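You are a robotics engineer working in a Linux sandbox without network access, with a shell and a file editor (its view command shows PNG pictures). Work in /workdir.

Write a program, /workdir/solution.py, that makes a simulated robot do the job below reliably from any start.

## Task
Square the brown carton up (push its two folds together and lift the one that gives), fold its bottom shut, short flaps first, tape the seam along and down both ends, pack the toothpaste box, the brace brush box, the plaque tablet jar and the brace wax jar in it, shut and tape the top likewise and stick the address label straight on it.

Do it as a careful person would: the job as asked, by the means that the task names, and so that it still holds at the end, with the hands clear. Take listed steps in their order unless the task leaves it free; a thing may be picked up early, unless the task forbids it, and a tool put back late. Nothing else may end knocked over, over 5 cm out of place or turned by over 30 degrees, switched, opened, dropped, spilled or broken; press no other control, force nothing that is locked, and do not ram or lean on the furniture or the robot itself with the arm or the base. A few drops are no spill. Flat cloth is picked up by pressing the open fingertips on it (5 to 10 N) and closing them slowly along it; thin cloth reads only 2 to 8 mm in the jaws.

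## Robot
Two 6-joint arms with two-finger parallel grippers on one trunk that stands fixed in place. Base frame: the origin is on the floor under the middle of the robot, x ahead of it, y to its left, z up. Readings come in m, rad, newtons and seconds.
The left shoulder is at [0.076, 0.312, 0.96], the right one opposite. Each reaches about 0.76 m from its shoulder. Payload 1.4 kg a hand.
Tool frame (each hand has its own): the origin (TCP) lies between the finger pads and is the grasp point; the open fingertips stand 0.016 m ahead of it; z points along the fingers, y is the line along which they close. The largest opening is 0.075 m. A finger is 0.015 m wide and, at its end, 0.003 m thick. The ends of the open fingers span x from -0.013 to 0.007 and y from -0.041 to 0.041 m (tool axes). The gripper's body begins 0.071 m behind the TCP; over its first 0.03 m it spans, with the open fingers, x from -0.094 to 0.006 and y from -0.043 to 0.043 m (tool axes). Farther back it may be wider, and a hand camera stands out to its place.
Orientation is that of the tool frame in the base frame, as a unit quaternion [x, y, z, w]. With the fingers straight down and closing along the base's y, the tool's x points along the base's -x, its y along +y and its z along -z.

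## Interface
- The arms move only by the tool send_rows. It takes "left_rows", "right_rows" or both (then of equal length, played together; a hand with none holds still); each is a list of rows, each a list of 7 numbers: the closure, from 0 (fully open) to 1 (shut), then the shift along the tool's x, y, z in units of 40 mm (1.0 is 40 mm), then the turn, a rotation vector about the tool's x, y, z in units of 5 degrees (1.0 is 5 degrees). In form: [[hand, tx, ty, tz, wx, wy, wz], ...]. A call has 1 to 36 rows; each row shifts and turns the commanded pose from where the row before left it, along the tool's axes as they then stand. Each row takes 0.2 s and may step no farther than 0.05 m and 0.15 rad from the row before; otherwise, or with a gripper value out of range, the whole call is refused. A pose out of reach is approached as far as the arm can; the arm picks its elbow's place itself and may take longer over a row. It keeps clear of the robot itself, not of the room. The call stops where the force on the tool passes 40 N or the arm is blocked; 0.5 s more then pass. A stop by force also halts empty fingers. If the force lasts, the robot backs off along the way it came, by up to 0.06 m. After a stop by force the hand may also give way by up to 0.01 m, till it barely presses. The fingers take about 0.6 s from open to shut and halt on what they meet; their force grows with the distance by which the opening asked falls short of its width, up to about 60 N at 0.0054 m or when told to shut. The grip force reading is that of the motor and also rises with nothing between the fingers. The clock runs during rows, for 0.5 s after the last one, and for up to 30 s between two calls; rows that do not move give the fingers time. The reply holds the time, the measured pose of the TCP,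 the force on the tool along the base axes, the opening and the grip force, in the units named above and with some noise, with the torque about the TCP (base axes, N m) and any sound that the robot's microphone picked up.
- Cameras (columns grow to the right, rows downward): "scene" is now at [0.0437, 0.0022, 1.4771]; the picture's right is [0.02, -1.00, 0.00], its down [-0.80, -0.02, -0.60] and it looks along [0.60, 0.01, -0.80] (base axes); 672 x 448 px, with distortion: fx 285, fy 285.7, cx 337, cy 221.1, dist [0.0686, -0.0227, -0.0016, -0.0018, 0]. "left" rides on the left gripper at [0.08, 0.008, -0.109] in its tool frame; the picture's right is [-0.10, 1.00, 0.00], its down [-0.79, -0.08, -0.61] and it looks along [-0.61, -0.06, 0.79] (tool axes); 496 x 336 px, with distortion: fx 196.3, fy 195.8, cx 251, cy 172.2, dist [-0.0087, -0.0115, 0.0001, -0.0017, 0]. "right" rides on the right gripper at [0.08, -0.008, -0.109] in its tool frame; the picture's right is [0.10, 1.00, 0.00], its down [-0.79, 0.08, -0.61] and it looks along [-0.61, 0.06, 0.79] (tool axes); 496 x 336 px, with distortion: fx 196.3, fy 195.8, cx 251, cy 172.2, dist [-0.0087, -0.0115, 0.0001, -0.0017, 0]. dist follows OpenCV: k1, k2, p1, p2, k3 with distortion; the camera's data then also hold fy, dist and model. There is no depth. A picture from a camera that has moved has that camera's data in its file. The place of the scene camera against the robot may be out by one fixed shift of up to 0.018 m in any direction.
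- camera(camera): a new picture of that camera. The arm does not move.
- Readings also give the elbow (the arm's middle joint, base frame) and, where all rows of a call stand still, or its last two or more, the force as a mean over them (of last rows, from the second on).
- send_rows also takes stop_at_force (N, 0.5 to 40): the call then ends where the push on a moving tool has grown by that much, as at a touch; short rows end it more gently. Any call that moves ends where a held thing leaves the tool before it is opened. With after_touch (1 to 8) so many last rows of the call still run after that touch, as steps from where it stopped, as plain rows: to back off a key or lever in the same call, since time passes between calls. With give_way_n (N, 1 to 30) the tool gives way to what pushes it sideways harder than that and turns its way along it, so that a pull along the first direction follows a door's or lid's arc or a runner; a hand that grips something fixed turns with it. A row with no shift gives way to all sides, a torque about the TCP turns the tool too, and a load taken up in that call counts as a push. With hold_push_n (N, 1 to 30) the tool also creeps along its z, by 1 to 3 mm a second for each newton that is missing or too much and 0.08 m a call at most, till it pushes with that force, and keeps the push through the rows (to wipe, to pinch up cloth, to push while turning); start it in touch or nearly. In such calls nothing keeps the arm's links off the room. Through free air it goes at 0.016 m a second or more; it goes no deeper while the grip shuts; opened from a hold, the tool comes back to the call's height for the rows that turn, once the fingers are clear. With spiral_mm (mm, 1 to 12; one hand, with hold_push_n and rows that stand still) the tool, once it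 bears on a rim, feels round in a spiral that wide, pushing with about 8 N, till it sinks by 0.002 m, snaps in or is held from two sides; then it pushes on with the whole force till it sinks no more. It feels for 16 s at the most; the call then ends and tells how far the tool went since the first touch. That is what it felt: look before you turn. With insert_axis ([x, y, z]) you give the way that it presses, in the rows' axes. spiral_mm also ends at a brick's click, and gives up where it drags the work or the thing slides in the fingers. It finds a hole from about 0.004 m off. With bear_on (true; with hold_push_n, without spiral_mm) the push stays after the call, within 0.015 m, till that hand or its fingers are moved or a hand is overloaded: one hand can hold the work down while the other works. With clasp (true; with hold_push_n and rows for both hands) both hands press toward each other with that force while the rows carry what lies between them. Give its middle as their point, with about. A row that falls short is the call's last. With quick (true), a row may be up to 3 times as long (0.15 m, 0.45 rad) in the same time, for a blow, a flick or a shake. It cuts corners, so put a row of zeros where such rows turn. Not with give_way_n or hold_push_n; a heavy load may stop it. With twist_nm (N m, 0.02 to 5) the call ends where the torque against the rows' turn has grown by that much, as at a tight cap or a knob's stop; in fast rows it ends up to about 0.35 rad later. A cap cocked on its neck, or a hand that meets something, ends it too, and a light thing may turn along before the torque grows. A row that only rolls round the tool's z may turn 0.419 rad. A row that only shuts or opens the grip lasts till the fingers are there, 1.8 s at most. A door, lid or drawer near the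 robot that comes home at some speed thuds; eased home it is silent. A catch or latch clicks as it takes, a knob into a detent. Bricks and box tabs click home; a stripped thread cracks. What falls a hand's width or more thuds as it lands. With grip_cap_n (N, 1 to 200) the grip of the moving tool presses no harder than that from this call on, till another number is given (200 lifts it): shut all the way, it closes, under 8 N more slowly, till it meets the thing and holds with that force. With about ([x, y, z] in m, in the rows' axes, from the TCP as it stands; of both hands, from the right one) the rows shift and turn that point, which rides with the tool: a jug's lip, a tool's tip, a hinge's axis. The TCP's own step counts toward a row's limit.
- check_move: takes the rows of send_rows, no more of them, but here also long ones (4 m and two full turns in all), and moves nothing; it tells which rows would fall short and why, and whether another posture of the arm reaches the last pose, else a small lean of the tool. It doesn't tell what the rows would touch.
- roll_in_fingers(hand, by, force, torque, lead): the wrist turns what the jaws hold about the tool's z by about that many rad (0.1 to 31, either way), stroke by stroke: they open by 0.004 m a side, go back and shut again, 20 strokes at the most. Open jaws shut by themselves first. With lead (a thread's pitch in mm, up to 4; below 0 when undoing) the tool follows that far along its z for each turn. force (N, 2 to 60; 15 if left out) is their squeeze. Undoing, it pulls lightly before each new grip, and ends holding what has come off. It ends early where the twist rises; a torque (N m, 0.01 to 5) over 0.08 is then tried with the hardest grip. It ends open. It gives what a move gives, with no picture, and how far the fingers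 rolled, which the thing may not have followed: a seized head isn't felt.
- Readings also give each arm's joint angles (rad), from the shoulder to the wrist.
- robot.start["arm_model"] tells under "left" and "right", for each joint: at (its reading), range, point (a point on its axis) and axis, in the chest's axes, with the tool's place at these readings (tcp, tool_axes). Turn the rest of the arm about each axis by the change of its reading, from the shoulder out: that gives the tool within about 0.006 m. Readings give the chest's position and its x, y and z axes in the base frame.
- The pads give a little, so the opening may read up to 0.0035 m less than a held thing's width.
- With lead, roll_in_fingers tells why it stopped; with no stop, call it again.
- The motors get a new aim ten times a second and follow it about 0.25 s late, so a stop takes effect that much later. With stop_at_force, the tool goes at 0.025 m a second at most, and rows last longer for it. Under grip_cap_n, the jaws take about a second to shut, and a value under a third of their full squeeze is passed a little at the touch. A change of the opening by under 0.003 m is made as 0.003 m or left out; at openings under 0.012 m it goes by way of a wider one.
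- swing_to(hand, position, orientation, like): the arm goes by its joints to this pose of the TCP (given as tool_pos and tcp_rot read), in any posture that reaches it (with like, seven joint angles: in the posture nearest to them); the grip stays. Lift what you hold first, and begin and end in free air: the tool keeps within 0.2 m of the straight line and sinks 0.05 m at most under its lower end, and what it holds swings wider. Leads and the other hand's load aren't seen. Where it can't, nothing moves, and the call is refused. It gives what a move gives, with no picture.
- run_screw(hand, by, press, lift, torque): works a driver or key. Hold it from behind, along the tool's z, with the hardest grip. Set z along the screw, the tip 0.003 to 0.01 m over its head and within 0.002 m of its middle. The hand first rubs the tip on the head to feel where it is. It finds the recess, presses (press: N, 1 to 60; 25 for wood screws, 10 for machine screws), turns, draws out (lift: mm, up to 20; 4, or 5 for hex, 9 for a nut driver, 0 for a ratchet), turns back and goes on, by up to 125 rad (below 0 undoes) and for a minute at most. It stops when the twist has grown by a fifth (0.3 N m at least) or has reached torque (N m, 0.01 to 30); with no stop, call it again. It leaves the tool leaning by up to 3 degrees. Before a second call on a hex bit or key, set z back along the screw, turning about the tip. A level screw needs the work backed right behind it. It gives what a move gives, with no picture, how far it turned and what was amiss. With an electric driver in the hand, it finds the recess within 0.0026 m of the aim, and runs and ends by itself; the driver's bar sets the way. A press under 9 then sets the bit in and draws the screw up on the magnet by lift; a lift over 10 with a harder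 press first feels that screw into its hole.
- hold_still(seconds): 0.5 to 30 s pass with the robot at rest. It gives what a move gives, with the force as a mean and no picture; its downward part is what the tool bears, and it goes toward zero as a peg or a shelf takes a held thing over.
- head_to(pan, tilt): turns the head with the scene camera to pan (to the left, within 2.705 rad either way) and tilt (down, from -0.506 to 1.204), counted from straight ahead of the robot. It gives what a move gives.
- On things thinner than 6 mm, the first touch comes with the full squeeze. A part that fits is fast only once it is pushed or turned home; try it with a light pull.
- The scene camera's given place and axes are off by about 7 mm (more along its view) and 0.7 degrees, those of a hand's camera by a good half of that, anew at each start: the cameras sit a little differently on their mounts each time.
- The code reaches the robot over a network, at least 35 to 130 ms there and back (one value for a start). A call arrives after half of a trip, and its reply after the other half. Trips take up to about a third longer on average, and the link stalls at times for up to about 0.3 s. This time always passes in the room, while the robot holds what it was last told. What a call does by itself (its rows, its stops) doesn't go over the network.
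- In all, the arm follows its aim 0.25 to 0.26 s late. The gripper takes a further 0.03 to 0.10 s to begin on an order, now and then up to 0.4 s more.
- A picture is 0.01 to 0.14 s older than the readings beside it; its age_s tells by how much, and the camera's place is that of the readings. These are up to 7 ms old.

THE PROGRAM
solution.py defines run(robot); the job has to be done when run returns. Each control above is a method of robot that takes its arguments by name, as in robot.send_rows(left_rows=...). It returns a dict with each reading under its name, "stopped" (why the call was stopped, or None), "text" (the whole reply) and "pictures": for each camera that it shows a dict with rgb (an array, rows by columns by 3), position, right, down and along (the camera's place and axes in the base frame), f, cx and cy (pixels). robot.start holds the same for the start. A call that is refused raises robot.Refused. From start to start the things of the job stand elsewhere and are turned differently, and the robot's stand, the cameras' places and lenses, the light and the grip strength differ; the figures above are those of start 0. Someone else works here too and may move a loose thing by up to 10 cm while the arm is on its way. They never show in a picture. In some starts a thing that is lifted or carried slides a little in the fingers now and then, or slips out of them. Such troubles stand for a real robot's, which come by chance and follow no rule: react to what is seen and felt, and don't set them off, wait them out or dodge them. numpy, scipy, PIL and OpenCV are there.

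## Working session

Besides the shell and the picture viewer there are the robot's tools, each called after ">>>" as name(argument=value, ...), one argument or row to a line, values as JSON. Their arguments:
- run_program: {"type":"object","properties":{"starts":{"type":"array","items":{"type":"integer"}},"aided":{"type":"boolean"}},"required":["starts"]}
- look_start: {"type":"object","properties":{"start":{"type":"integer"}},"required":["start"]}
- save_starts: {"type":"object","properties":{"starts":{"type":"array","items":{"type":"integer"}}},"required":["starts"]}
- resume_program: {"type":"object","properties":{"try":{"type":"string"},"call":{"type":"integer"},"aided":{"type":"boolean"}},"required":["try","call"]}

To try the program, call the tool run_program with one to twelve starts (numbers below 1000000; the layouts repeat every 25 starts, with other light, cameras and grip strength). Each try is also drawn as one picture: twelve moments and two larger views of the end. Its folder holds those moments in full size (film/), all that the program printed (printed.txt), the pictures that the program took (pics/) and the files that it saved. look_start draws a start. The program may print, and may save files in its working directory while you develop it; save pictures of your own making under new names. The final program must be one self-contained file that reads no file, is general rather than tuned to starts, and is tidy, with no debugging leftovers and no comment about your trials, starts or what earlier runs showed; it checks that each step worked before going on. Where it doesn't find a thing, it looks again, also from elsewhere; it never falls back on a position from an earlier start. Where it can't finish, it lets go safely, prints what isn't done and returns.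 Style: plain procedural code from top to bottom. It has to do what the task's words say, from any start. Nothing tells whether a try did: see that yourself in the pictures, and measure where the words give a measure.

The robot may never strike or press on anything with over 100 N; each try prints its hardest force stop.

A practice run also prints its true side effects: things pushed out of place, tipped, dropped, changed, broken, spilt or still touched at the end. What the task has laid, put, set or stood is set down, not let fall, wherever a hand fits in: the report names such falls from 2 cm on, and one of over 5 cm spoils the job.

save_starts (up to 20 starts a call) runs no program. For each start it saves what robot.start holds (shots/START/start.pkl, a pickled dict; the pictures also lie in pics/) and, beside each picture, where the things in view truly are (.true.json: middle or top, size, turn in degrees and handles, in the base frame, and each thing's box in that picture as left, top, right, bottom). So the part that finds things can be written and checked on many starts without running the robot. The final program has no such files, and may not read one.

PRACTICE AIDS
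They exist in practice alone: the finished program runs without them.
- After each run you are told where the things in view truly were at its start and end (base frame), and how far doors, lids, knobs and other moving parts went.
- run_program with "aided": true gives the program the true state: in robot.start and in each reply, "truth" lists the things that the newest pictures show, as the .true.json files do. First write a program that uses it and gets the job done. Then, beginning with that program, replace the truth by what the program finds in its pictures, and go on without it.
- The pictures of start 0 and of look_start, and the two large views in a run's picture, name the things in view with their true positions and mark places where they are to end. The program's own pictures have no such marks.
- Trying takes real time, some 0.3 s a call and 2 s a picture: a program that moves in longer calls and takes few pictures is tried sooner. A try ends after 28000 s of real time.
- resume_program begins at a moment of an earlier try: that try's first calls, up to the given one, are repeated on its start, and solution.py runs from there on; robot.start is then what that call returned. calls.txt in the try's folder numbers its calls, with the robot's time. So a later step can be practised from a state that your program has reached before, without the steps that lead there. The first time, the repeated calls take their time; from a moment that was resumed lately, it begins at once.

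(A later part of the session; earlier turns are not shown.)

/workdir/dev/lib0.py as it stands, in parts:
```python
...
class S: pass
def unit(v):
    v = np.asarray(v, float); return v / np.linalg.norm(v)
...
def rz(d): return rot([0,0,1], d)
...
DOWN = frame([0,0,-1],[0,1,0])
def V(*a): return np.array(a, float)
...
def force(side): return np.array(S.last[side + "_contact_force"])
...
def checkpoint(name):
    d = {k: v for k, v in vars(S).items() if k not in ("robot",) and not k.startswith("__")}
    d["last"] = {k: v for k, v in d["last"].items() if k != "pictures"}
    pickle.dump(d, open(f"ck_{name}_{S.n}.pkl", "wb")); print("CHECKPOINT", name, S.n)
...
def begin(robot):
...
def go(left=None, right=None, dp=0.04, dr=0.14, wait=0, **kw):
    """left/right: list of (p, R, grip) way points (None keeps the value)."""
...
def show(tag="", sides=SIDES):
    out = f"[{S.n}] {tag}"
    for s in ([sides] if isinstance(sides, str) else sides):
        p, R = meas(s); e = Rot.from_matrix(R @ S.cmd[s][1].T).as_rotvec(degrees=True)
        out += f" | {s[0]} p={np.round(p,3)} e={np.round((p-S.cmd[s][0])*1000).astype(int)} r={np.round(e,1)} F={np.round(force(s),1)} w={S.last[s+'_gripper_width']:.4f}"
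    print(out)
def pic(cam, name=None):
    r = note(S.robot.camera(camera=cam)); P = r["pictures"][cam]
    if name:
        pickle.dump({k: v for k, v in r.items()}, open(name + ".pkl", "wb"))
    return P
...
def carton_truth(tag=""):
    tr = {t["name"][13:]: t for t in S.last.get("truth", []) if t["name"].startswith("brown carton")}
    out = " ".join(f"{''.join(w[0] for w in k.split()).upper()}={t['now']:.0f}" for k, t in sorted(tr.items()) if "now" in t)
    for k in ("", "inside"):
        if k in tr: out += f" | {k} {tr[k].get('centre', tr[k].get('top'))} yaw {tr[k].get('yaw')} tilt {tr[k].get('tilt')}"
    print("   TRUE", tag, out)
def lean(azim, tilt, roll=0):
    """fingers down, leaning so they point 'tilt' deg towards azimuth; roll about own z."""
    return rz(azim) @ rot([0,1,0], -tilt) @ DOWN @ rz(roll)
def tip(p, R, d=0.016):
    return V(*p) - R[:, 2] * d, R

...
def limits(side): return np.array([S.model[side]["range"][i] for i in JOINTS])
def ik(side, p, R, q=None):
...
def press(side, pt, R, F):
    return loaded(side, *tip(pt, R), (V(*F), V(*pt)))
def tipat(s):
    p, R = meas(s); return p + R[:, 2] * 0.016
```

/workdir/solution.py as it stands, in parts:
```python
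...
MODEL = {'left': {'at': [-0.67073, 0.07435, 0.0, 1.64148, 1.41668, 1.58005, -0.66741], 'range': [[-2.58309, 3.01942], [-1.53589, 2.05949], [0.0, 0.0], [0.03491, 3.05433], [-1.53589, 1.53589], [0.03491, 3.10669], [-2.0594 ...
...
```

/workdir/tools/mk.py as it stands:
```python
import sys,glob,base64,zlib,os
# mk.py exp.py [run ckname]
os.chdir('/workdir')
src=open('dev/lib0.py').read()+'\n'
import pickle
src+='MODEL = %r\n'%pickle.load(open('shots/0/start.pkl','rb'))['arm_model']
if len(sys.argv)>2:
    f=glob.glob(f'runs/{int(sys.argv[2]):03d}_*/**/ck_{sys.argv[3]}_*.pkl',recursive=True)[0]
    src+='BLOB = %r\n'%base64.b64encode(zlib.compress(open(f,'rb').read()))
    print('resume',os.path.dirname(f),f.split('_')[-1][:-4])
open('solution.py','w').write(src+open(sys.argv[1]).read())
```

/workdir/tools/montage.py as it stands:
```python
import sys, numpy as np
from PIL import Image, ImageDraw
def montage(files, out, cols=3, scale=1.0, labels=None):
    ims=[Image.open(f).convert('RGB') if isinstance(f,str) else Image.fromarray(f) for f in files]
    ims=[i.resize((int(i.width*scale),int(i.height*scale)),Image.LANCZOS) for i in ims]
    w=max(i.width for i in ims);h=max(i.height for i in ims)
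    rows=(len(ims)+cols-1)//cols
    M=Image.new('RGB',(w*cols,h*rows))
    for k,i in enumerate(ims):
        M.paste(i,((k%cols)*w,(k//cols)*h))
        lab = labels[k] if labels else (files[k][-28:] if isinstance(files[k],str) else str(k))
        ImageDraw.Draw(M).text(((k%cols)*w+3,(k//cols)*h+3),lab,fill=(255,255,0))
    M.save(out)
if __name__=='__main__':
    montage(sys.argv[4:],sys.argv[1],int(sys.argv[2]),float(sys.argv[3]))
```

```bash
cd /workdir
cat > dev/e1.py <<'E'
def run(robot):
    begin(robot); S.log=[]
    S.model=MODEL
    t = S.truth["brown carton"]; c = V(*t["centre"]); c[2]=0.74; G = rz(t["yaw"]+90)
    W = lambda *v: c + G @ V(*v)
    RL = G@lean(-90,30,-90); RR = G@lean(90,25,90); x=0
    loc=lambda s: G.T@(tipat(s)-c)
    go(right=tip(W(x,-0.262,0.03),RR),dp=0.01)
    go(right=tip(W(x,-0.262,-0.008),RR),dp=0.004,wait=1); show("down","right")
    z0=loc("right")[2]; print("z0",z0, loc("left")); pic("right"); pic("left")
    for h in (0.0,0.002,0.004,0.006):
        z=z0+h
        for k in range(2):
            go(right=tip(W(x,-0.255,z),RR),dp=0.01); z+=(z0+h-loc("right")[2])*0.7
        go(right=tip(W(x,-0.215,z),RR),dp=0.005); a=loc("right"); y=a[1]
        go(right=press("right",W(x,y+0.002,z),RR,G@V(0,18,0)),dp=0.01,dr=0.05,wait=1); show(f"h{h} {a*1000} {loc('right')*1000}","right"); pic("right")
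        go(right=press("right",W(x,y+0.002,z+0.02),RR,G@V(0,18,0)),dp=0.004,wait=1); print(f"   lift {loc('right')*1000} L {loc('left')*1000}"); pic("right"); pic("scene"); carton_truth()
        if S.truth["brown carton left wall"]["now"]>4: break
        go(right=[press("right",W(x,y+0.002,z),RR,G@V(0,18,0)),tip(W(x,-0.255,z),RR)],dp=0.015)
E
python3 tools/mk.py dev/e1.py 13 b
```

```text
resume runs/013_start1 22
```

>>> resume_program(
  try="runs/013_start1",
  call=22,
  aided=true,
)

```text
start 1: the program ran to its end; ended at 81 s after 40 calls; force stops 0; side effects: pk carton is still touched; pk tray is still touched; picture: runs/014_start1/film.png
truly, at the start (base frame, m): brown carton middle [0.454, 0.01, 0.742], turned -90.0 degrees; toothpaste box middle [0.559, 0.249, 0.759], turned -91.0 degrees; brown carton inside top [0.409, 0.01, 0.813], turned -90.0 degrees; brace brush box middle [0.476, 0.251, 0.755], turned -91.0 degrees; plaque tablet jar middle [0.382, 0.292, 0.764], turned -91.0 degrees; brace wax jar middle [0.381, 0.214, 0.76], turned -91.0 degrees; address label middle [0.452, -0.475, 0.815], turned -99.0 degrees; folded teal t-shirt middle [0.444, 0.482, 0.792], turned -90.0 degrees; folded teal t-shirt middle [0.445, 0.483, 0.771], turned -89.0 degrees; label feeder middle [0.483, -0.479, 0.777], turned -99.0 degrees; folded teal t-shirt middle [0.449, 0.476, 0.75], turned -91.0 degrees; red tape gun middle [0.463, -0.299, 0.769], turned 2.0 degrees; brown carton back bottom flap middle [0.368, -0.13, 0.751], turned to 0.0 degrees (shut 90.0, open 0.0); white goods tray middle [0.461, 0.251, 0.745], turned -91.0 degrees; brown carton back wall middle [0.454, -0.13, 0.751], turned to 178.0 degrees (shut 90.0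, open 0.0)
truly, at the end (base frame, m): brown carton middle [0.391, 0.058, 0.742], turned -87.0 degrees; toothpaste box middle [0.559, 0.251, 0.759], turned -91.0 degrees; brown carton inside top [0.346, 0.055, 0.813], turned -87.0 degrees; brace brush box middle [0.476, 0.253, 0.755], turned -91.0 degrees; plaque tablet jar middle [0.382, 0.295, 0.764], turned -91.0 degrees; brace wax jar middle [0.38, 0.217, 0.76], turned -91.0 degrees; address label middle [0.452, -0.475, 0.815], turned -99.0 degrees; brown carton left wall middle [0.389, 0.088, 0.748], turned to 2.0 degrees (shut 90.0, open 0.0); brown carton left top flap middle [0.472, 0.092, 0.748], turned to 0.0 degrees (shut 90.0, open 0.0); brown carton right wall middle [0.399, -0.112, 0.744], turned to 2.0 degrees (shut 90.0, open 0.0); brown carton left bottom flap middle [0.307, 0.084, 0.748], turned to 0.0 degrees (shut 90.0, open 0.0); white goods tray middle [0.461, 0.253, 0.745], turned -91.0 degrees; brown carton front top flap middle [0.477, 0.062, 0.742], turned to 0.0 degrees (shut 90.0, open 0.0); brown carton front bottom flap middle [0.305, 0.053, 0.742], turned to 0.2 degrees (shut 90.0, open 0.0); red tape gun middle [0.479, -0.346, 0.769], turned 17.0 degrees; brown carton back wall middle [0.398, -0.082, 0.751], turned to 178.0 degrees (shut 90.0, open 0.0)
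truly, parts that move: brown carton back bottom flap turns from 90 (shut) to 0 (open) degrees: 0 at the start, 0 to 0 on the way, 0 at the end; brown carton back wall turns from 90 (shut) to 0 (open) degrees: 178 at the start, 178 to 178 on the way, 178 at the end; brown carton left wall turns from 90 (shut) to 0 (open) degrees: 2 at the start, 2 to 2 on the way, 2 at the end; brown carton left bottom flap turns from 90 (shut) to 0 (open) degrees: 0 at the start, 0 to 0 on the way, 0 at the end; brown carton front bottom flap turns from 90 (shut) to 0 (open) degrees: 0 at the start, 0 to 0.3 on the way, 0.2 at the end; brown carton left top flap turns from 90 (shut) to 0 (open) degrees: 0 at the start, 0 to 0 on the way, 0 at the end; brown carton back top flap turns from 90 (shut) to 0 (open) degrees: 0 at the start, 0 to 0.1 on the way, 0.1 at the end; brown carton front top flap turns from 90 (shut) to 0 (open) degrees: 0 at the start, 0 to 0 on the way, 0 at the end
[24] down | r p=[ 0.419 -0.231  0.753] e=[1 0 6] r=[ 0.2 -0.1 -0. ] F=[-1.2 -0.3  3.6] w=0.0000
z0 -0.0017766799352381124 [-0.007  0.114  0.002]
[30] h0.0 [   3.512 -220.297   -0.567] [   4.901 -211.604    0.492] | r p=[ 0.42  -0.181  0.755] e=[ 18 -65 -27] r=[-15.9  -4.3  -2. ] F=[  1.5 -14.1  -0.4] w=0.0000
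   lift [   4.513 -211.077   17.192] L [ -6.942 116.985   1.859]
   TRUE  BTF=0 BW=178 FBF=0 LBF=0 LTF=0 LW=2 RBF=-0 RW=2 |  [0.398, 0.057, 0.747] yaw -86.0 tilt 3 | inside [0.353, 0.057, 0.818] yaw -86.0 tilt None
[39] h0.002 [  -1.012 -218.283   -0.432] [   2.456 -211.134    1.893] | r p=[ 0.418 -0.18   0.756] e=[ 16 -67 -30] r=[-15.9  -3.8  -2.2] F=[  2.4 -15.7  -0.2] w=0.0000
   lift [   3.382 -210.211   22.833] L [ -7.02  117.418   1.845]
   TRUE  BTF=0 BW=178 FBF=0 LBF=0 LTF=0 LW=2 RBF=-0 RW=2 |  [0.397, 0.058, 0.748] yaw -86.0 tilt 4 | inside [0.352, 0.059, 0.82] yaw -86.0 tilt None
[48] h0.004 [  -0.602 -218.092    0.924] [   1.197 -211.43     3.251] | r p=[ 0.416 -0.181  0.758] e=[ 14 -67 -29] r=[-15.4  -3.6  -2.2] F=[  3.3 -16.9   0.4] w=0.0000
   lift [   2.962 -210.119   24.364] L [ -7.206 117.632   1.745]
   TRUE  BTF=0 BW=178 FBF=0 LBF=0 LTF=0 LW=2 RBF=-0 RW=2 |  [0.396, 0.058, 0.748] yaw -86.0 tilt 4 | inside [0.351, 0.06, 0.82] yaw -86.0 tilt None
[57] h0.006 [  -1.358 -218.104    3.196] [   2.743 -210.733    6.55 ] | r p=[ 0.418 -0.18   0.761] e=[ 16 -66 -29] r=[-15.4  -4.   -2.3] F=[  0.5 -16.1   0.9] w=0.0000
   lift [   3.33  -209.943   26.364] L [ -7.27  118.165   1.73 ]
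   TRUE  BTF=0 BW=178 FBF=0 LBF=0 LTF=0 LW=2 RBF=-0 RW=2 |  [0.394, 0.058, 0.748] yaw -86.0 tilt 4 | inside [0.349, 0.06, 0.82] yaw -86.0 tilt None
```

```bash
cd /workdir && ls runs/014_start1/pics | grep png | tr '\n' ' ' && python3 tools/last.py -k right -a -9 -c 3 -s 2 --crop 130,140,370,300
```

```text
033_right.png 034_left.png 041_right.png 043_right.png 044_scene.png 051_right.png 053_right.png 054_scene.png 061_right.png 063_right.png 064_scene.png 071_right.png 073_right.png 074_scene.png /workdir/runs/014_start1 9
```

View /workdir/tmp/m.png

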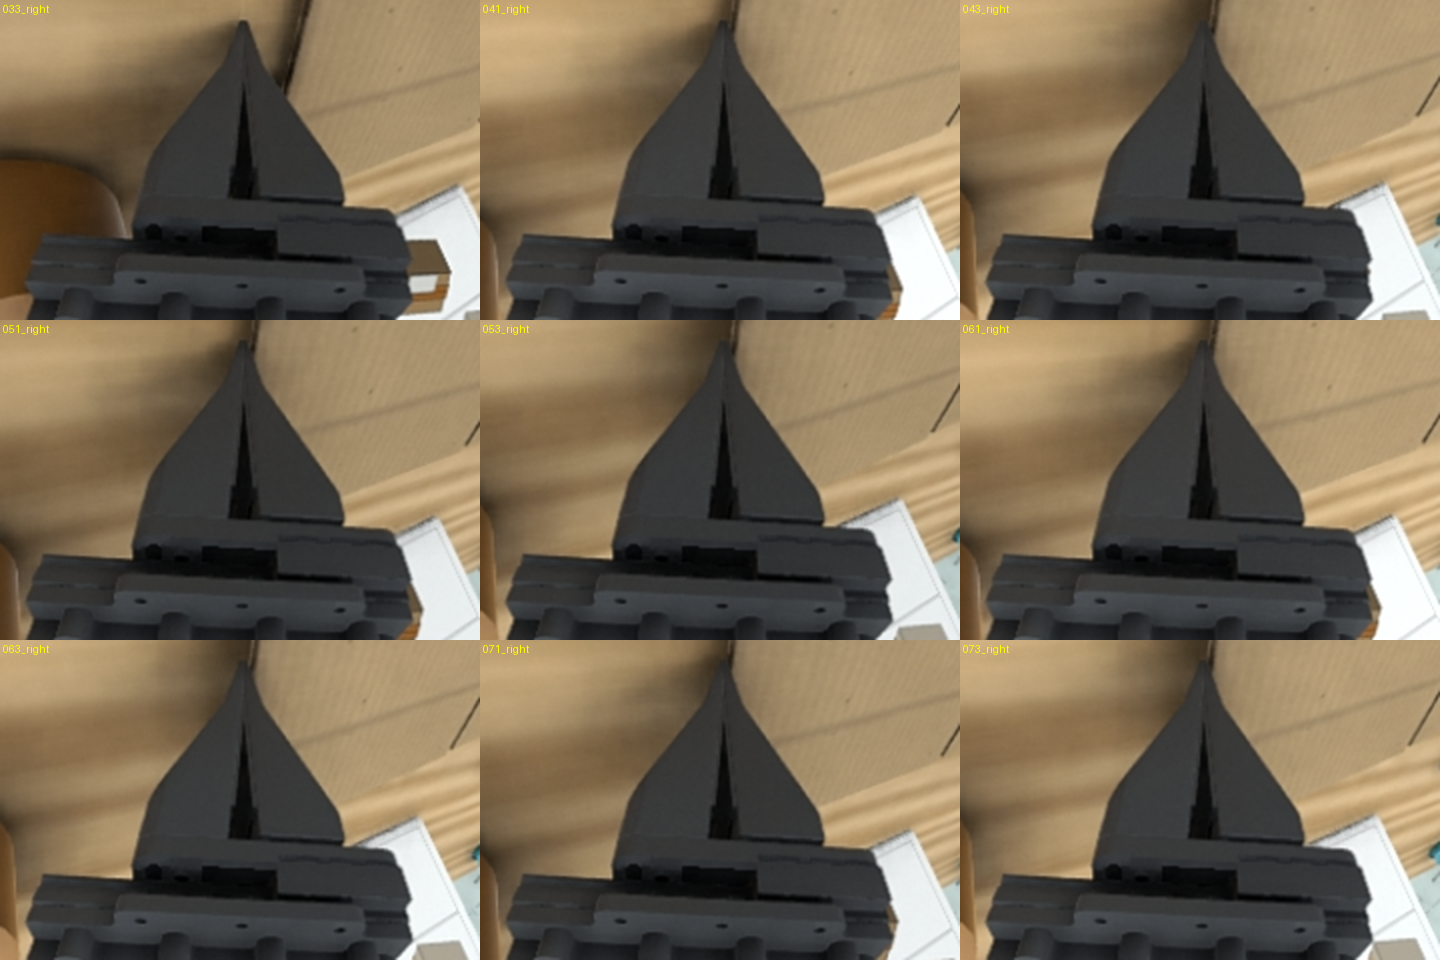

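```bash
cd /workdir && sed -n '/^def run/,$p' runs/008_start1/solution.py && cut -c1-260 runs/008_start1/printed.txt | tail -22; python3 -c "import mujoco" ; python3 tools/last.py -k left -a -1 -c 1 -s 4 --crop 170,120,330,230
```

```text
def run(robot):
    begin(robot); show("start")
    c = V(0.431,0.022,0.74)
    RL = lean(-30,20); RR = lean(20,20)
    a = c+V(0,0.06,0); b = c+V(0,-0.17,0); h=0.007
    go(left=tip(a+V(0,0,h),RL), right=tip(b+V(0,0,h),RR),dp=0.02); show(f"h{h}")
    d = V(-0.06,0.02,0)
    go(left=tip(a+d+V(0,0,h),RL), right=tip(b+d+V(0,0,h),RR),dp=0.01); show("drag")
    go(left=tip(a+d+V(0,0,0.08),RL), right=tip(b+d+V(0,0,0.08),RR),dp=0.02)
    pic("scene"); carton_truth()
    checkpoint("a")
    t = S.truth["brown carton"]; c = V(*t["centre"]); c[2]=0.74; G = rz(t["yaw"]+90)
    W = lambda *v: c + G @ V(*v)
    RL = G@lean(-70,30); RR = G@lean(60,30)
    go(left=tip(W(0,0.115,0.05),RL), right=tip(W(0,-0.258,0.05),RR))
    go(left=tip(W(0,0.115,-0.008),RL), right=tip(W(0,-0.258,0.0),RR),dp=0.02); show("down"); pic("right"); pic("left")
    for th,push in [(0,0.02),(8,0.025),(20,0.025),(45,0.02),(70,0.02),(90,0.02),(110,0.02)]:
        a=np.radians(th)
        p = W(0,-0.1-0.14*np.cos(a),0.14*np.sin(a)); dirn = unit(W(0,0.1,0)-p)
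        go(right=tip(p+dirn*push+V(0,0,0.0),RR),dp=0.01,wait=1); show(f"th{th}"); pic("scene"); carton_truth()
    go(right=tip(p+V(0,-0.1,0.06),RR),dp=0.01,wait=1); show(f"off"); pic("scene"); carton_truth()
[11] start | l p=[0.389 0.094 0.832] e=[ 0  1 -3] r=[ 0.5  0.2 -0. ] F=[-0.4 -0.2 -1.3] w=0.0000 | r p=[ 0.388 -0.145  0.832] e=[ 0 -3 -3] r=[-0.6 -0.1 -0.1] F=[ 0.3  0.6 -0.3] w=0.0000
[12] h0.007 | l p=[0.426 0.084 0.77 ] e=[0 0 8] r=[-0.1 -0.3 -0. ] F=[-2.5  1.9  2.7] w=0.0000 | r p=[ 0.427 -0.148  0.772] e=[ 1  1 10] r=[ 0.3 -0.9 -0.1] F=[-2.4 -0.2  5.1] w=0.0000
[13] drag | l p=[0.383 0.097 0.771] e=[17 -8  9] r=[-1.6 -3.2 -0. ] F=[ 0.2 -1.4  2.5] w=0.0000 | r p=[ 0.388 -0.126  0.773] e=[23  4 11] r=[ 0.9 -4.8 -0.6] F=[ 2.8 -0.1  3.6] w=0.0000
   TRUE  BBF=0 BTF=0 BW=178 FBF=0 FTF=0 LBF=0 LTF=0 LW=2 |  [0.4, 0.037, 0.742] yaw -86.0 tilt 0 | inside [0.355, 0.034, 0.813] yaw -86.0 tilt None
CHECKPOINT a 15
[17] down | l p=[0.393 0.157 0.762] e=[ 4 -2 16] r=[-1.1 -0.7 -0.1] F=[-4.4  3.1 15. ] w=0.0000 | r p=[ 0.415 -0.227  0.759] e=[1 0 5] r=[ 0.3 -0.4 -0.2] F=[-1.1 -1.2  6.7] w=0.0000
[20] th0 | l p=[0.404 0.156 0.763] e=[15 -3 17] r=[-1.3 -3.1  0.3] F=[-0.7  0.9  5.9] w=0.0000 | r p=[ 0.417 -0.199  0.76 ] e=[  5 -10   6] r=[-2.4 -1.4 -1.3] F=[-2.1 -3.4  8.1] w=0.0000
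   TRUE  BW=178 LBF=0 LTF=0 LW=2 RBF=-0 RTF=-0 RW=2 |  [0.399, 0.049, 0.742] yaw -86.0 tilt 0 | inside [0.354, 0.045, 0.814] yaw -86.0 tilt None
[22] th8 | l p=[0.405 0.156 0.763] e=[17 -3 17] r=[-1.2 -3.6  0.4] F=[-0.4  1.3  7.2] w=0.0000 | r p=[ 0.408 -0.198  0.765] e=[ -3 -15  -7] r=[-3.1  0.7 -1.6] F=[ 0.7 -4.  -1.3] w=0.0000
   TRUE  BW=178 LBF=0 LTF=0 LW=2 RBF=-0 RTF=-0 RW=2 |  [0.396, 0.049, 0.743] yaw -87.0 tilt 1 | inside [0.351, 0.048, 0.815] yaw -87.0 tilt None
[24] th20 | l p=[0.406 0.157 0.763] e=[17 -2 17] r=[-1.  -3.8  0.5] F=[-1.4  2.5  8.5] w=0.0000 | r p=[ 0.408 -0.196  0.791] e=[ -3 -19  -8] r=[-3.7  0.7 -1.9] F=[ 1.  -4.1 -1.6] w=0.0000
   TRUE  BW=178 LBF=0 LTF=0 LW=2 RBF=-0 RTF=-0 RW=2 |  [0.396, 0.05, 0.751] yaw -87.0 tilt 5 | inside [0.351, 0.054, 0.822] yaw -87.0 tilt None
[26] th45 | l p=[0.411 0.163 0.763] e=[22  4 17] r=[ 0.3 -4.8  1.4] F=[-0.5  3.3  9.3] w=0.0000 | r p=[ 0.407 -0.179  0.839] e=[ -2 -29  -8] r=[-5.7  0.6 -3.1] F=[-0.1 -6.2  0. ] w=0.0000
   TRUE  BW=178 FTF=0 LBF=0 LTF=0 LW=2 RBF=-0 RTF=-0 RW=2 |  [0.397, 0.059, 0.764] yaw -88.0 tilt 13 | inside [0.352, 0.074, 0.834] yaw -88.0 tilt None
[28] th70 | l p=[0.416 0.173 0.763] e=[27 14 17] r=[ 2.3 -5.6  2.5] F=[-0.6  6.  11. ] w=0.0000 | r p=[ 0.401 -0.156  0.864] e=[ -4 -56 -12] r=[-11.3   1.6  -5.5] F=[ -0.1 -11.3   3.6] w=0.0000
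   TRUE  BW=178 FTF=0 LBF=0 LTF=0 LW=2 RBF=-0 RTF=-0 RW=2 |  [0.4, 0.072, 0.771] yaw -90.0 tilt 17 | inside [0.355, 0.093, 0.84] yaw -90.0 tilt None
[30] th90 | l p=[0.419 0.184 0.762] e=[30 25 17] r=[ 4.7 -6.1  4.1] F=[-0.5  8.1 10.7] w=0.0000 | r p=[ 0.398 -0.136  0.872] e=[ -5 -82 -10] r=[-16.5   1.6  -7.3] F=[ -1.1 -14.4   4.8] w=0.0000
   TRUE  BW=178 FTF=0 LBF=0 LTF=0 LW=2 RBF=-0 RTF=-0 RW=2 |  [0.402, 0.087, 0.774] yaw -91.0 tilt 19 | inside [0.357, 0.111, 0.842] yaw -91.0 tilt None
[32] th110 | l p=[0.422 0.202 0.762] e=[33 43 16] r=[ 8.7 -6.8  6.2] F=[-0.5 11.3 11.1] w=0.0000 | r p=[ 0.388 -0.116  0.856] e=[ -11 -109  -16] r=[-22.3   3.2  -8.2] F=[ -2.2 -18.1   4.6] w=0.0000
   TRUE  BTF=0 BW=178 FTF=0 LBF=0 LTF=0 LW=2 RBF=-0 RTF=-0 RW=2 |  [0.401, 0.107, 0.769] yaw -94.0 tilt 16 | inside [0.358, 0.129, 0.838] yaw -94.0 tilt None
[34] off | l p=[0.419 0.185 0.762] e=[30 26 17] r=[ 5.2 -6.3  3.7] F=[ 0.   6.9 10.3] w=0.0000 | r p=[ 0.399 -0.123  0.943] e=[-1 -1 -3] r=[-0.3  0.2 -0.4] F=[ 0.3 -0.5 -0.5] w=0.0000
   TRUE  BTF=-0 BW=169 FBF=0 FTF=0 LBF=0 LTF=-0 LW=11 RW=11 |  [0.391, 0.074, 0.742] yaw -97.0 tilt 0 | inside [0.347, 0.08, 0.813] yaw -97.0 tilt None
/workdir/runs/014_start1 1
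```

View /workdir/tmp/m.png

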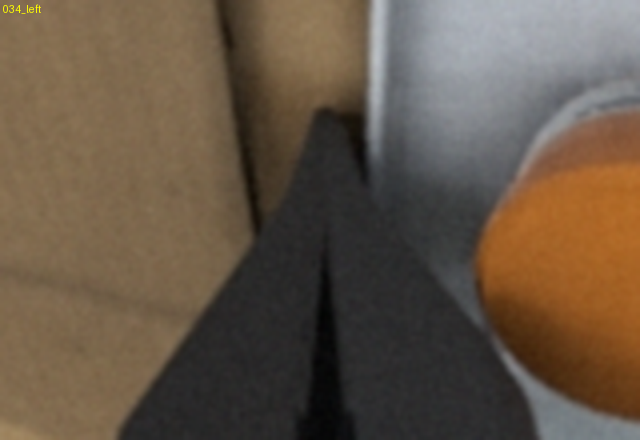

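```bash
cd /workdir && cat > dev/e1.py <<'E'
def run(robot):
    begin(robot); S.log=[]
    S.model=MODEL
    t = S.truth["brown carton"]; c = V(*t["centre"]); c[2]=0.74; G = rz(t["yaw"]+90)
    W = lambda *v: c + G @ V(*v)
    RL = G@lean(-90,30,-90); x=0
    loc=lambda s: G.T@(tipat(s)-c)
    mm=lambda s: np.round(loc(s)*1000,1)
    L=lambda F: press("left",W(x,0.109,0.003),RL,G@V(0,-F,-18))
    for ln,h,F in ((25,0.003,28),(25,0.006,28),(0,0.003,18),(0,0.003,28)):
        RR = G@lean(90,ln,90)
        go(right=tip(W(x,-0.255,0.03),RR),dp=0.02)
        go(right=tip(W(x,-0.255,h),RR),dp=0.005); z=h+(h-0.002-loc("right")[2])*0.7
        go(right=tip(W(x,-0.215,z),RR),dp=0.005); a=mm("right"); y=loc("right")[1]
        go(left=L(F*0.7),right=press("right",W(x,y+0.002,z),RR,G@V(0,F,0)),dp=0.01,dr=0.04,wait=1); print(f"ln{ln} h{h} F{F} {a} {mm('right')}",force("right"),force("left")); pic("left")
        go(right=press("right",W(x,y+0.002,z+0.02),RR,G@V(0,F,0)),dp=0.004,wait=1); print(f"   lift {mm('right')} L {mm('left')}"); pic("right"); pic("scene"); carton_truth()
        if S.truth["brown carton left wall"]["now"]>4: break
        go(right=press("right",W(x,y+0.002,z),RR,G@V(0,F,0)),dp=0.015)
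        go(left=L(5),right=tip(W(x,-0.255,z),RR),dp=0.015)
E
python3 tools/mk.py dev/e1.py 13 b
```

```text
resume runs/013_start1 22
```

>>> resume_program(
  try="runs/013_start1",
  call=22,
  aided=true,
)

```text
start 1: the program ran to its end; ended at 71 s after 28 calls; force stops 0; side effects: pk carton is still touched; pk carton back is still touched; pk carton left is still touched; picture: runs/015_start1/film.png
truly, at the start (base frame, m): brown carton middle [0.454, 0.01, 0.742], turned -90.0 degrees; toothpaste box middle [0.559, 0.249, 0.759], turned -91.0 degrees; brown carton inside top [0.409, 0.01, 0.813], turned -90.0 degrees; brace brush box middle [0.476, 0.251, 0.755], turned -91.0 degrees; plaque tablet jar middle [0.382, 0.292, 0.764], turned -91.0 degrees; brace wax jar middle [0.381, 0.214, 0.76], turned -91.0 degrees; address label middle [0.452, -0.475, 0.815], turned -99.0 degrees; folded teal t-shirt middle [0.444, 0.482, 0.792], turned -90.0 degrees; folded teal t-shirt middle [0.445, 0.483, 0.771], turned -89.0 degrees; label feeder middle [0.483, -0.479, 0.777], turned -99.0 degrees; folded teal t-shirt middle [0.449, 0.476, 0.75], turned -91.0 degrees; red tape gun middle [0.463, -0.299, 0.769], turned 2.0 degrees; brown carton back bottom flap middle [0.368, -0.13, 0.751], turned to 0.0 degrees (shut 90.0, open 0.0); white goods tray middle [0.461, 0.251, 0.745], turned -91.0 degrees; brown carton back wall middle [0.454, -0.13, 0.751], turned to 178.0 degrees (shut 90.0, open 0.0)
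truly, at the end (base frame, m): brown carton middle [0.404, 0.055, 0.742], turned -83.0 degrees; toothpaste box middle [0.559, 0.251, 0.759], turned -91.0 degrees; brown carton inside top [0.359, 0.049, 0.814], turned -83.0 degrees; brace brush box middle [0.476, 0.252, 0.755], turned -91.0 degrees; plaque tablet jar middle [0.381, 0.293, 0.764], turned -91.0 degrees; brace wax jar middle [0.38, 0.215, 0.76], turned -91.0 degrees; address label middle [0.452, -0.475, 0.815], turned -99.0 degrees; brown carton left wall middle [0.4, 0.086, 0.757], turned to 8.3 degrees (shut 90.0, open 0.0); brown carton right bottom flap middle [0.344, -0.124, 0.752], turned to 0.3 degrees (shut 90.0, open 0.0); brown carton back wall middle [0.422, -0.082, 0.766], turned to 171.7 degrees (shut 90.0, open 0.0); brown carton left bottom flap middle [0.318, 0.075, 0.756], turned to -0.2 degrees (shut 90.0, open 0.0); brown carton left top flap middle [0.481, 0.096, 0.757], turned to 0.0 degrees (shut 90.0, open 0.0); white goods tray middle [0.461, 0.252, 0.745], turned -91.0 degrees; brown carton back bottom flap middle [0.336, -0.094, 0.766], turned to 0.1 degrees (shut 90.0, open 0.0); brown carton front bottom flap middle [0.318, 0.044, 0.743], turned to 0.6 degrees (shut 90.0, open 0.0); brown carton front top flap middle [0.489, 0.066, 0.743], turned to 0.0 degrees (shut 90.0, open 0.0)
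truly, parts that move: brown carton back bottom flap turns from 90 (shut) to 0 (open) degrees: 0 at the start, 0 to 0.1 on the way, 0.1 at the end; brown carton back wall turns from 90 (shut) to 0 (open) degrees: 178 at the start, 171.7 to 178 on the way, 171.7 at the end; brown carton right wall turns from 90 (shut) to 0 (open) degrees: 2 at the start, 2 to 8.3 on the way, 8.3 at the end; brown carton left wall turns from 90 (shut) to 0 (open) degrees: 2 at the start, 2 to 8.3 on the way, 8.3 at the end; brown carton left bottom flap turns from 90 (shut) to 0 (open) degrees: 0 at the start, -0.2 to 0 on the way, -0.2 at the end; brown carton right bottom flap turns from 90 (shut) to 0 (open) degrees: -0 at the start, -0 to 0.4 on the way, 0.3 at the end; brown carton left top flap turns from 90 (shut) to 0 (open) degrees: 0 at the start, 0 to 0 on the way, 0 at the end; brown carton back top flap turns from 90 (shut) to 0 (open) degrees: 0 at the start, 0 to 0 on the way, 0 at the end
ln25 h0.003 F28 [   0.2 -220.6   -0.4] [   3.8 -210.3    2.4] [  2.9 -24.6  -0.8] [-0.8 17.7 20.3]
   lift [   3.7 -209.6   20.6] L [ -7.3 109.6   3.9]
   TRUE  BTF=0 BW=178 FBF=0 LBF=-0 LTF=0 LW=2 RBF=0 RW=2 |  [0.399, 0.055, 0.748] yaw -85.0 tilt 3 | inside [0.353, 0.055, 0.819] yaw -85.0 tilt None
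ln25 h0.006 F28 [   0.2 -220.5    1.4] [   0.9 -210.6    5.1] [  1.5 -25.7  -0.6] [-2.1 18.2 18.7]
   lift [   0.7 -210.    23.9] L [ -7.1 109.6   4.1]
   TRUE  BBF=-0 BW=178 FBF=1 LBF=-0 LTF=0 LW=2 RBF=0 RW=2 |  [0.402, 0.055, 0.748] yaw -83.0 tilt 3 | inside [0.358, 0.054, 0.82] yaw -83.0 tilt None
ln0 h0.003 F18 [   0.4 -220.6    2.1] [   1.5 -214.3    2.4] [  0.9 -18.4   0.2] [-1.1 12.9 18.1]
   lift [   1.7 -212.9   18.3] L [ -7.1 111.2   3.3]
   TRUE  BBF=0 BW=172 FBF=1 FTF=0 LBF=-0 LTF=0 LW=8 RBF=0 |  [0.404, 0.055, 0.742] yaw -83.0 tilt 0 | inside [0.359, 0.049, 0.814] yaw -83.0 tilt None
```

```bash
cd /workdir
cat > dev/e1.py <<'E'
def run(robot):
    begin(robot); S.log=[]
    t = S.truth["brown carton"]; c = V(*t["centre"]); c[2]=0.74; G = rz(t["yaw"]+90)
    W = lambda *v: c + G @ V(*v)
    loc=lambda s: G.T@(tipat(s)-c)
    mm=lambda s: np.round(loc(s)*1000).astype(int)
    def tr(tag): pic("scene"); carton_truth(f"{tag} L{mm('left')} R{mm('right')} {np.round(force('left'))}{np.round(force('right'))}")
    RL = G@lean(-90,28,-90); RR = G@lean(0,25,0); x=-0.025
    L=lambda F,N=18: press("left",W(x,0.112,0.003),RL,G@V(0,-F,-N))
    go(left=[tip(W(x,0.115,0.2),RL)+(1,),tip(W(x,0.115,0.03),RL)], right=[tip(W(x,-0.255,0.2),RR)+(1,),tip(W(x,-0.255,0.03),RR)])
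    go(left=L(0), right=tip(W(x,-0.255,0.003),RR),dp=0.005)
    z=0.003+(0.003-loc("right")[2])*0.7
    go(right=tip(W(x,-0.205,z),RR),dp=0.005); y=loc("right")[1]; tr("touch")
    go(left=L(12),right=press("right",W(x,y+0.002,z),RR,G@V(0,18,0)),dp=0.01,dr=0.04)
    go(right=press("right",W(x,y+0.002,z+0.022),RR,G@V(0,18,0)),dp=0.004); tr("lift")
    dy=y+0.244
    def arc(th,F,out=0):
        a=np.radians(th); C=V(x,-0.1-0.14*np.cos(a),0.0035+0.14*np.sin(a))
        return press("right",W(*(C+V(0,dy-0.004-out,-0.005-0.01*th/70))),RR,G@unit(V(x,0.1,0)-C)*F)
    go(left=L(3,12),right=[arc(*a) for a in ((18,8),(28,4),(40,3),(52,3),(65,3),(78,3))],dp=0.012); tr("78")
    go(right=[arc(65,0),arc(50,0,0.01)],dp=0.012); tr("rest")
    checkpoint("a")
    RL2=G@lean(-90,58,-90); x=-0.01
    go(left=[tip(W(x,0.112,0.06),RL),tip(W(x,0.10,0.05),RL2),tip(W(x,0.08,0.045),RL2)],dp=0.012); tr("left")
    for g in (0.19,0.175,0.16):
        go(right=[tip(W(x,0.08-0.245,0.12),RR),tip(W(x,0.08-0.215,0.12),RR),tip(W(x,0.08-g+0.01,0.112),RR)],dp=0.01); tr(f"g{g}")
        go(right=tip(W(x,0.08-0.24,0.12),RR),dp=0.01); tr("rest")
        if S.truth["brown carton left wall"]["now"]>87: break
E
python3 - <<'E'
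import re
s=open('/workdir/dev/lib0.py').read()
s=s.replace('''    for k in ("", "inside"):
        if k in tr: out += f" | {k} {tr[k].get('centre', tr[k].get('top'))} yaw {tr[k].get('yaw')} tilt {tr[k].get('tilt')}"''','''    for k in ("",):
        if k in tr: out += f" | {k} {tr[k].get('centre', tr[k].get('top'))} yaw {tr[k].get('yaw')} tilt {tr[k].get('tilt')}"''').replace('''for k, t in sorted(tr.items()) if "now" in t)''','''for k, t in sorted(tr.items()) if "now" in t and abs(t["now"]) >= 1.5 and k != "back wall")''').replace('print("   TRUE", tag, out)','print(f"[{S.n}]", tag, out)')
open('/workdir/dev/lib0.py','w').write(s)
E
python3 tools/mk.py dev/e1.py
```

```text
(no output)
```

>>> run_program(
  starts=[1],
  aided=true,
)

```text
start 1: the program ran to its end; ended at 43 s after 25 calls; force stops 0; side effects: none; picture: runs/016_start1/film.png
truly, at the start (base frame, m): brown carton middle [0.454, 0.01, 0.742], turned -90.0 degrees; toothpaste box middle [0.559, 0.249, 0.759], turned -91.0 degrees; brown carton inside top [0.409, 0.01, 0.813], turned -90.0 degrees; brace brush box middle [0.476, 0.251, 0.755], turned -91.0 degrees; plaque tablet jar middle [0.382, 0.292, 0.764], turned -91.0 degrees; brace wax jar middle [0.381, 0.214, 0.76], turned -91.0 degrees; address label middle [0.452, -0.475, 0.815], turned -99.0 degrees; folded teal t-shirt middle [0.444, 0.482, 0.792], turned -90.0 degrees; folded teal t-shirt middle [0.445, 0.483, 0.771], turned -89.0 degrees; label feeder middle [0.483, -0.479, 0.777], turned -99.0 degrees; folded teal t-shirt middle [0.449, 0.476, 0.75], turned -91.0 degrees; red tape gun middle [0.463, -0.299, 0.769], turned 2.0 degrees; brown carton back bottom flap middle [0.368, -0.13, 0.751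], turned to 0.0 degrees (shut 90.0, open 0.0); white goods tray middle [0.461, 0.251, 0.745], turned -91.0 degrees; brown carton back wall middle [0.454, -0.13, 0.751], turned to 178.0 degrees (shut 90.0, open 0.0)
truly, at the end (base frame, m): brown carton middle [0.459, 0.032, 0.742], turned -92.0 degrees; toothpaste box middle [0.559, 0.249, 0.759], turned -91.0 degrees; brown carton inside top [0.414, 0.033, 0.813], turned -92.0 degrees; brace brush box middle [0.476, 0.251, 0.755], turned -91.0 degrees; plaque tablet jar middle [0.382, 0.292, 0.764], turned -91.0 degrees; brace wax jar middle [0.381, 0.214, 0.76], turned -91.0 degrees; address label middle [0.452, -0.475, 0.815], turned -99.0 degrees; brown carton left wall middle [0.46, 0.062, 0.748], turned to 2.0 degrees (shut 90.0, open 0.0); brown carton left bottom flap middle [0.378, 0.064, 0.748], turned to 0.1 degrees (shut 90.0, open 0.0); brown carton left top flap middle [0.542, 0.059, 0.748], turned to 0.1 degrees (shut 90.0, open 0.0); brown carton front bottom flap middle [0.373, 0.034, 0.742], turned to 0.2 degrees (shut 90.0, open 0.0); brown carton back wall middle [0.454, -0.108, 0.751], turned to 178.0 degrees (shut 90.0, open 0.0); brown carton front top flap middle [0.545, 0.029, 0.742], turned to 0.2 degrees (shut 90.0, open 0.0); brown carton back bottom flap middle [0.368, -0.105, 0.75], turned to 0.3 degrees (shut 90.0, open 0.0); white goods tray middle [0.461, 0.251, 0.745], turned -91.0 degrees; brown carton back top flap middle [0.541, -0.111, 0.75], turned to 0.3 degrees (shut 90.0, open 0.0)
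truly, parts that move: brown carton back bottom flap turns from 90 (shut) to 0 (open) degrees: 0 at the start, 0 to 0.3 on the way, 0.3 at the end; brown carton back wall turns from 90 (shut) to 0 (open) degrees: 178 at the start, 178 to 178 on the way, 178 at the end; brown carton left wall turns from 90 (shut) to 0 (open) degrees: 2 at the start, 2 to 2 on the way, 2 at the end; brown carton left bottom flap turns from 90 (shut) to 0 (open) degrees: 0 at the start, 0 to 0.1 on the way, 0.1 at the end; brown carton left top flap turns from 90 (shut) to 0 (open) degrees: 0 at the start, 0 to 0.1 on the way, 0.1 at the end; brown carton front bottom flap turns from 90 (shut) to 0 (open) degrees: 0 at the start, 0 to 0.2 on the way, 0.2 at the end; brown carton back top flap turns from 90 (shut) to 0 (open) degrees: 0 at the start, 0 to 0.3 on the way, 0.3 at the end; brown carton front top flap turns from 90 (shut) to 0 (open) degrees: 0 at the start, 0 to 0.2 on the way, 0.2 at the end
[4] touch L[-32 126   0] R[ -24 -232    6] [-1. -0. 19.][-2. -3.  6.] LW=2 |  [0.455, 0.016, 0.742] yaw -90.0 tilt 0
[7] lift L[-32 121   2] R[ -17 -203   26] [-1. 12. 20.][  1. -14.  -0.] LW=2 |  [0.461, 0.038, 0.747] yaw -91.0 tilt 3
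[9] 78 L[-32 124   3] R[ -28 -181  125] [ 0.  3. 14.][ -1. -15.   5.] LW=2 |  [0.457, 0.042, 0.777] yaw -92.0 tilt 20
[11] rest L[-32 123   3] R[ -24 -194   95] [-1.  6. 14.][ 0.  1. -1.] LW=2 |  [0.458, 0.036, 0.742] yaw -92.0 tilt 0
CHECKPOINT a 11
[13] left L[-9 80 48] R[ -24 -194   96] [-2.  1.  1.][ 2. -0. -1.] LW=2 |  [0.459, 0.032, 0.742] yaw -92.0 tilt 0
[15] g0.19 L[-9 80 48] R[  -9 -101  112] [-1. -0.  0.][-1. -1. -1.] LW=2 |  [0.459, 0.032, 0.742] yaw -92.0 tilt 0
[17] rest L[-9 80 48] R[  -9 -160  118] [-1.  0.  0.][-0. -1. -0.] LW=2 |  [0.459, 0.032, 0.742] yaw -92.0 tilt 0
[19] g0.175 L[-9 80 48] R[ -9 -86 112] [ 0.  0. -1.][-1. -0. -0.] LW=2 |  [0.459, 0.032, 0.742] yaw -92.0 tilt 0
[21] rest L[-9 80 48] R[  -9 -161  118] [-0.  1. -1.][ 1.  0. -1.] LW=2 |  [0.459, 0.032, 0.742] yaw -92.0 tilt 0
[23] g0.16 L[-9 80 48] R[ -9 -70 112] [-0.  1. -0.][-2. -1.  1.] LW=2 |  [0.459, 0.032, 0.742] yaw -92.0 tilt 0
[25] rest L[-9 80 48] R[ -10 -160  117] [-1. -1.  0.][2. 0. 0.] LW=2 |  [0.459, 0.032, 0.742] yaw -92.0 tilt 0
```

```bash
cd /workdir && cat > dev/e1.py <<'E'
def run(robot):
    begin(robot); S.log=[]; S.model=MODEL
    t = S.truth["brown carton"]; c = V(*t["centre"]); c[2]=0.74; G = rz(t["yaw"]+90)
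    W = lambda *v: c + G @ V(*v)
    loc=lambda s: G.T@(tipat(s)-c)
    x=0
    cfgs=[(28,"down",DOWN),(28,"over12",lean(-90,12,-90)),(28,"fwd25",lean(0,25,0)),(28,"flare",lean(90,8,0)),(18,"down",DOWN),(40,"down",DOWN)]
    for ll,name,R0 in cfgs:
        RL=G@lean(-90,ll,-90); RR=G@R0
        L=lambda F,N=18: press("left",W(x,0.104,0.003),RL,G@V(0,-F,-N))
        go(left=tip(W(x,0.108,0.02),RL),right=tip(W(x,-0.26,0.02),RR),dp=0.02)
        go(left=L(0),right=tip(W(x,-0.26,0.003),RR),dp=0.005); z=0.003+(0.002-loc("right")[2])*0.7
        go(right=tip(W(x,-0.18,z),RR),dp=0.005); y=loc("right")[1]
        go(left=L(6),right=press("right",W(x,y,z+0.02),RR,G@V(0,8,0)),dp=0.005); out=""
        for F in (11,14,17,20,24,28):
            y=loc("right")[1]
            go(left=L(F*0.75),right=press("right",W(x,y,z+0.02),RR,G@V(0,F,0)),dp=0.01,dr=0.04); pic("scene")
            a=S.truth["brown carton back wall"]["now"]; out+=f" {-force('right')[1]:.0f}N:{180-a:.0f}"
            if a<176: break
        print(ll,name,out,np.round(loc("right")*1000),np.round(loc("left")*1000))
        go(left=L(0),right=press("right",W(x,y,z+0.015),RR,G@V(0,2,0)),dp=0.02); go(right=tip(W(x,-0.26,0.02),RR),dp=0.02)
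        go(left=tip(W(x,0.108,0.02),RL),dp=0.01)
E
python3 tools/mk.py dev/e1.py 13 b
```

```text
resume runs/013_start1 22
```

>>> resume_program(
  try="runs/013_start1",
  call=22,
  aided=true,
)

```text
start 1: the program ran to its end; ended at 178 s after 112 calls; force stops 0; side effects: pk tray was pushed out of place; picture: runs/017_start1/film.png
truly, at the start (base frame, m): brown carton middle [0.454, 0.01, 0.742], turned -90.0 degrees; toothpaste box middle [0.559, 0.249, 0.759], turned -91.0 degrees; brown carton inside top [0.409, 0.01, 0.813], turned -90.0 degrees; brace brush box middle [0.476, 0.251, 0.755], turned -91.0 degrees; plaque tablet jar middle [0.382, 0.292, 0.764], turned -91.0 degrees; brace wax jar middle [0.381, 0.214, 0.76], turned -91.0 degrees; address label middle [0.452, -0.475, 0.815], turned -99.0 degrees; folded teal t-shirt middle [0.444, 0.482, 0.792], turned -90.0 degrees; folded teal t-shirt middle [0.445, 0.483, 0.771], turned -89.0 degrees; label feeder middle [0.483, -0.479, 0.777], turned -99.0 degrees; folded teal t-shirt middle [0.449, 0.476, 0.75], turned -91.0 degrees; red tape gun middle [0.463, -0.299, 0.769], turned 2.0 degrees; brown carton back bottom flap middle [0.368, -0.13, 0.751], turned to 0.0 degrees (shut 90.0, open 0.0); white goods tray middle [0.461, 0.251, 0.745], turned -91.0 degrees; brown carton back wall middle [0.454, -0.13, 0.751], turned to 178.0 degrees (shut 90.0, open 0.0)
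truly, at the end (base frame, m): brown carton middle [0.39, 0.126, 0.742], turned -88.0 degrees; toothpaste box middle [0.56, 0.306, 0.759], turned -90.0 degrees; brown carton inside top [0.345, 0.125, 0.813], turned -88.0 degrees; brace brush box middle [0.477, 0.307, 0.755], turned -90.0 degrees; plaque tablet jar middle [0.382, 0.344, 0.764], turned -90.0 degrees; brace wax jar middle [0.382, 0.266, 0.76], turned -89.0 degrees; address label middle [0.452, -0.475, 0.815], turned -99.0 degrees; brown carton left wall middle [0.389, 0.156, 0.748], turned to 2.0 degrees (shut 90.0, open 0.0); brown carton left top flap middle [0.471, 0.158, 0.748], turned to 0.3 degrees (shut 90.0, open 0.0); brown carton left bottom flap middle [0.306, 0.154, 0.748], turned to -0.1 degrees (shut 90.0, open 0.0); brown carton front top flap middle [0.476, 0.128, 0.742], turned to 0.0 degrees (shut 90.0, open 0.0); brown carton front bottom flap middle [0.303, 0.123, 0.742], turned to 0.3 degrees (shut 90.0, open 0.0); red tape gun middle [0.479, -0.346, 0.769], turned 17.0 degrees; brown carton back wall middle [0.394, -0.014, 0.751], turned to 178.0 degrees (shut 90.0, open 0.0); white goods tray middle [0.463, 0.312, 0.745], turned -90.0 degrees; brown carton right wall middle [0.395, -0.044, 0.744], turned to 2.0 degrees (shut 90.0, open 0.0)
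truly, parts that move: brown carton back bottom flap turns from 90 (shut) to 0 (open) degrees: 0 at the start, 0 to 0.2 on the way, 0.2 at the end; brown carton back wall turns from 90 (shut) to 0 (open) degrees: 178 at the start, 167.8 to 178 on the way, 178 at the end; brown carton right wall turns from 90 (shut) to 0 (open) degrees: 2 at the start, 2 to 12.2 on the way, 2 at the end; brown carton left wall turns from 90 (shut) to 0 (open) degrees: 2 at the start, 2 to 12.2 on the way, 2 at the end; brown carton left bottom flap turns from 90 (shut) to 0 (open) degrees: 0 at the start, -0.3 to 0 on the way, -0.1 at the end; brown carton right bottom flap turns from 90 (shut) to 0 (open) degrees: -0 at the start, -0.1 to -0 on the way, -0.1 at the end; brown carton left top flap turns from 90 (shut) to 0 (open) degrees: 0 at the start, 0 to 0.3 on the way, 0.3 at the end; brown carton back top flap turns from 90 (shut) to 0 (open) degrees: 0 at the start, 0 to 0.3 on the way, 0.3 at the end
28 down  12N:2 15N:2 18N:2 22N:2 26N:2 28N:2 [   9. -205.   26.] [ -5. 110.   4.]
28 over12  11N:2 15N:2 18N:2 22N:2 25N:2 28N:12 [  11. -204.   27.] [ -5. 110.   4.]
28 fwd25  11N:2 15N:2 16N:2 22N:2 25N:7 [   1. -208.   20.] [ -5. 111.   3.]
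28 flare  12N:2 14N:2 17N:2 22N:2 25N:2 31N:2 [  18. -213.   30.] [ -4. 111.   4.]
18 down  13N:2 15N:2 18N:2 21N:2 27N:2 29N:2 [  10. -202.   25.] [ -4. 111.   2.]
40 down  12N:2 13N:2 18N:2 21N:2 18N:2 19N:2 [   1. -141.   21.] [-3. 77. 21.]
```

```bash
cd /workdir
cat > dev/starts.py <<'E'
import json,glob,numpy as np
def truth(n):
    out={}
    for f in sorted(glob.glob(f'/workdir/shots/{n}/pics/*.true.json')):
        d=json.load(open(f))
        for t in (d if isinstance(d,list) else d.get('things',d)): out[t['name']]=t
    return out
E
python3 - <<'E'
import sys; sys.path.insert(0,'dev')
exec(open('dev/lib0.py').read())
from starts import truth
S.model=pickle.load(open('shots/0/start.pkl','rb'))['arm_model']
np.set_printoptions(precision=3,suppress=True,linewidth=200)
def ok(s,p,R):
    q,e=ik(s,*tip(p,R)); L=limits(s); return 'X' if e>2e-3 else str(int(np.degrees(np.minimum(q-L[:,0],L[:,1]-q).min())))
for n in range(20):
    T=truth(n); t=T['brown carton']; c=V(*t['centre']); c[2]=.74; G=rz(t['yaw']+90); W=lambda *v:c+G@V(*v)
    g=T.get('red tape gun',{}); tr=T.get('white goods tray',{}); lb=T.get('address label',{})
    print(n,t['centre'][:2],t['yaw']+90,'gun',g.get('centre',[0,0])[:2],g.get('yaw'),'tray',tr.get('centre',[0,0])[:2],tr.get('yaw'),'lab',lb.get('centre',[0,0])[:2],lb.get('yaw'),'|',[ok('left',W(-0.108,y,0.003),G@lean(a,l,0)) for y,a,l in((-0.06,0,35),(0.03,0,30),(0.03,0,40),(0.03,-25,45))],ok('right',W(-0.135,-0.11,0.005),G@lean(0,15,0)))
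E
```

```text
0 [0.487, 0.011] 5.0 gun [0, 0] None tray [0, 0] None lab [0.503, -0.472] -88.0 | ['58', '62', '54', '40'] 57
1 [0.454, 0.01] 0.0 gun [0.463, -0.299] 2.0 tray [0.461, 0.251] -91.0 lab [0.452, -0.475] -99.0 | ['58', '53', '45', '32'] 50
2 [0.43, -0.012] 13.0 gun [0, 0] None tray [0, 0] None lab [0.426, -0.485] -94.0 | ['45', '50', '47', '43'] 42
3 [0.452, 0.008] -11.0 gun [0, 0] None tray [0, 0] None lab [0.483, -0.469] -89.0 | ['59', '47', '38', '29'] 51Traceback (most recent call last):
  File "<stdin>", line 9, in <module>
KeyError: 'brown carton'
```

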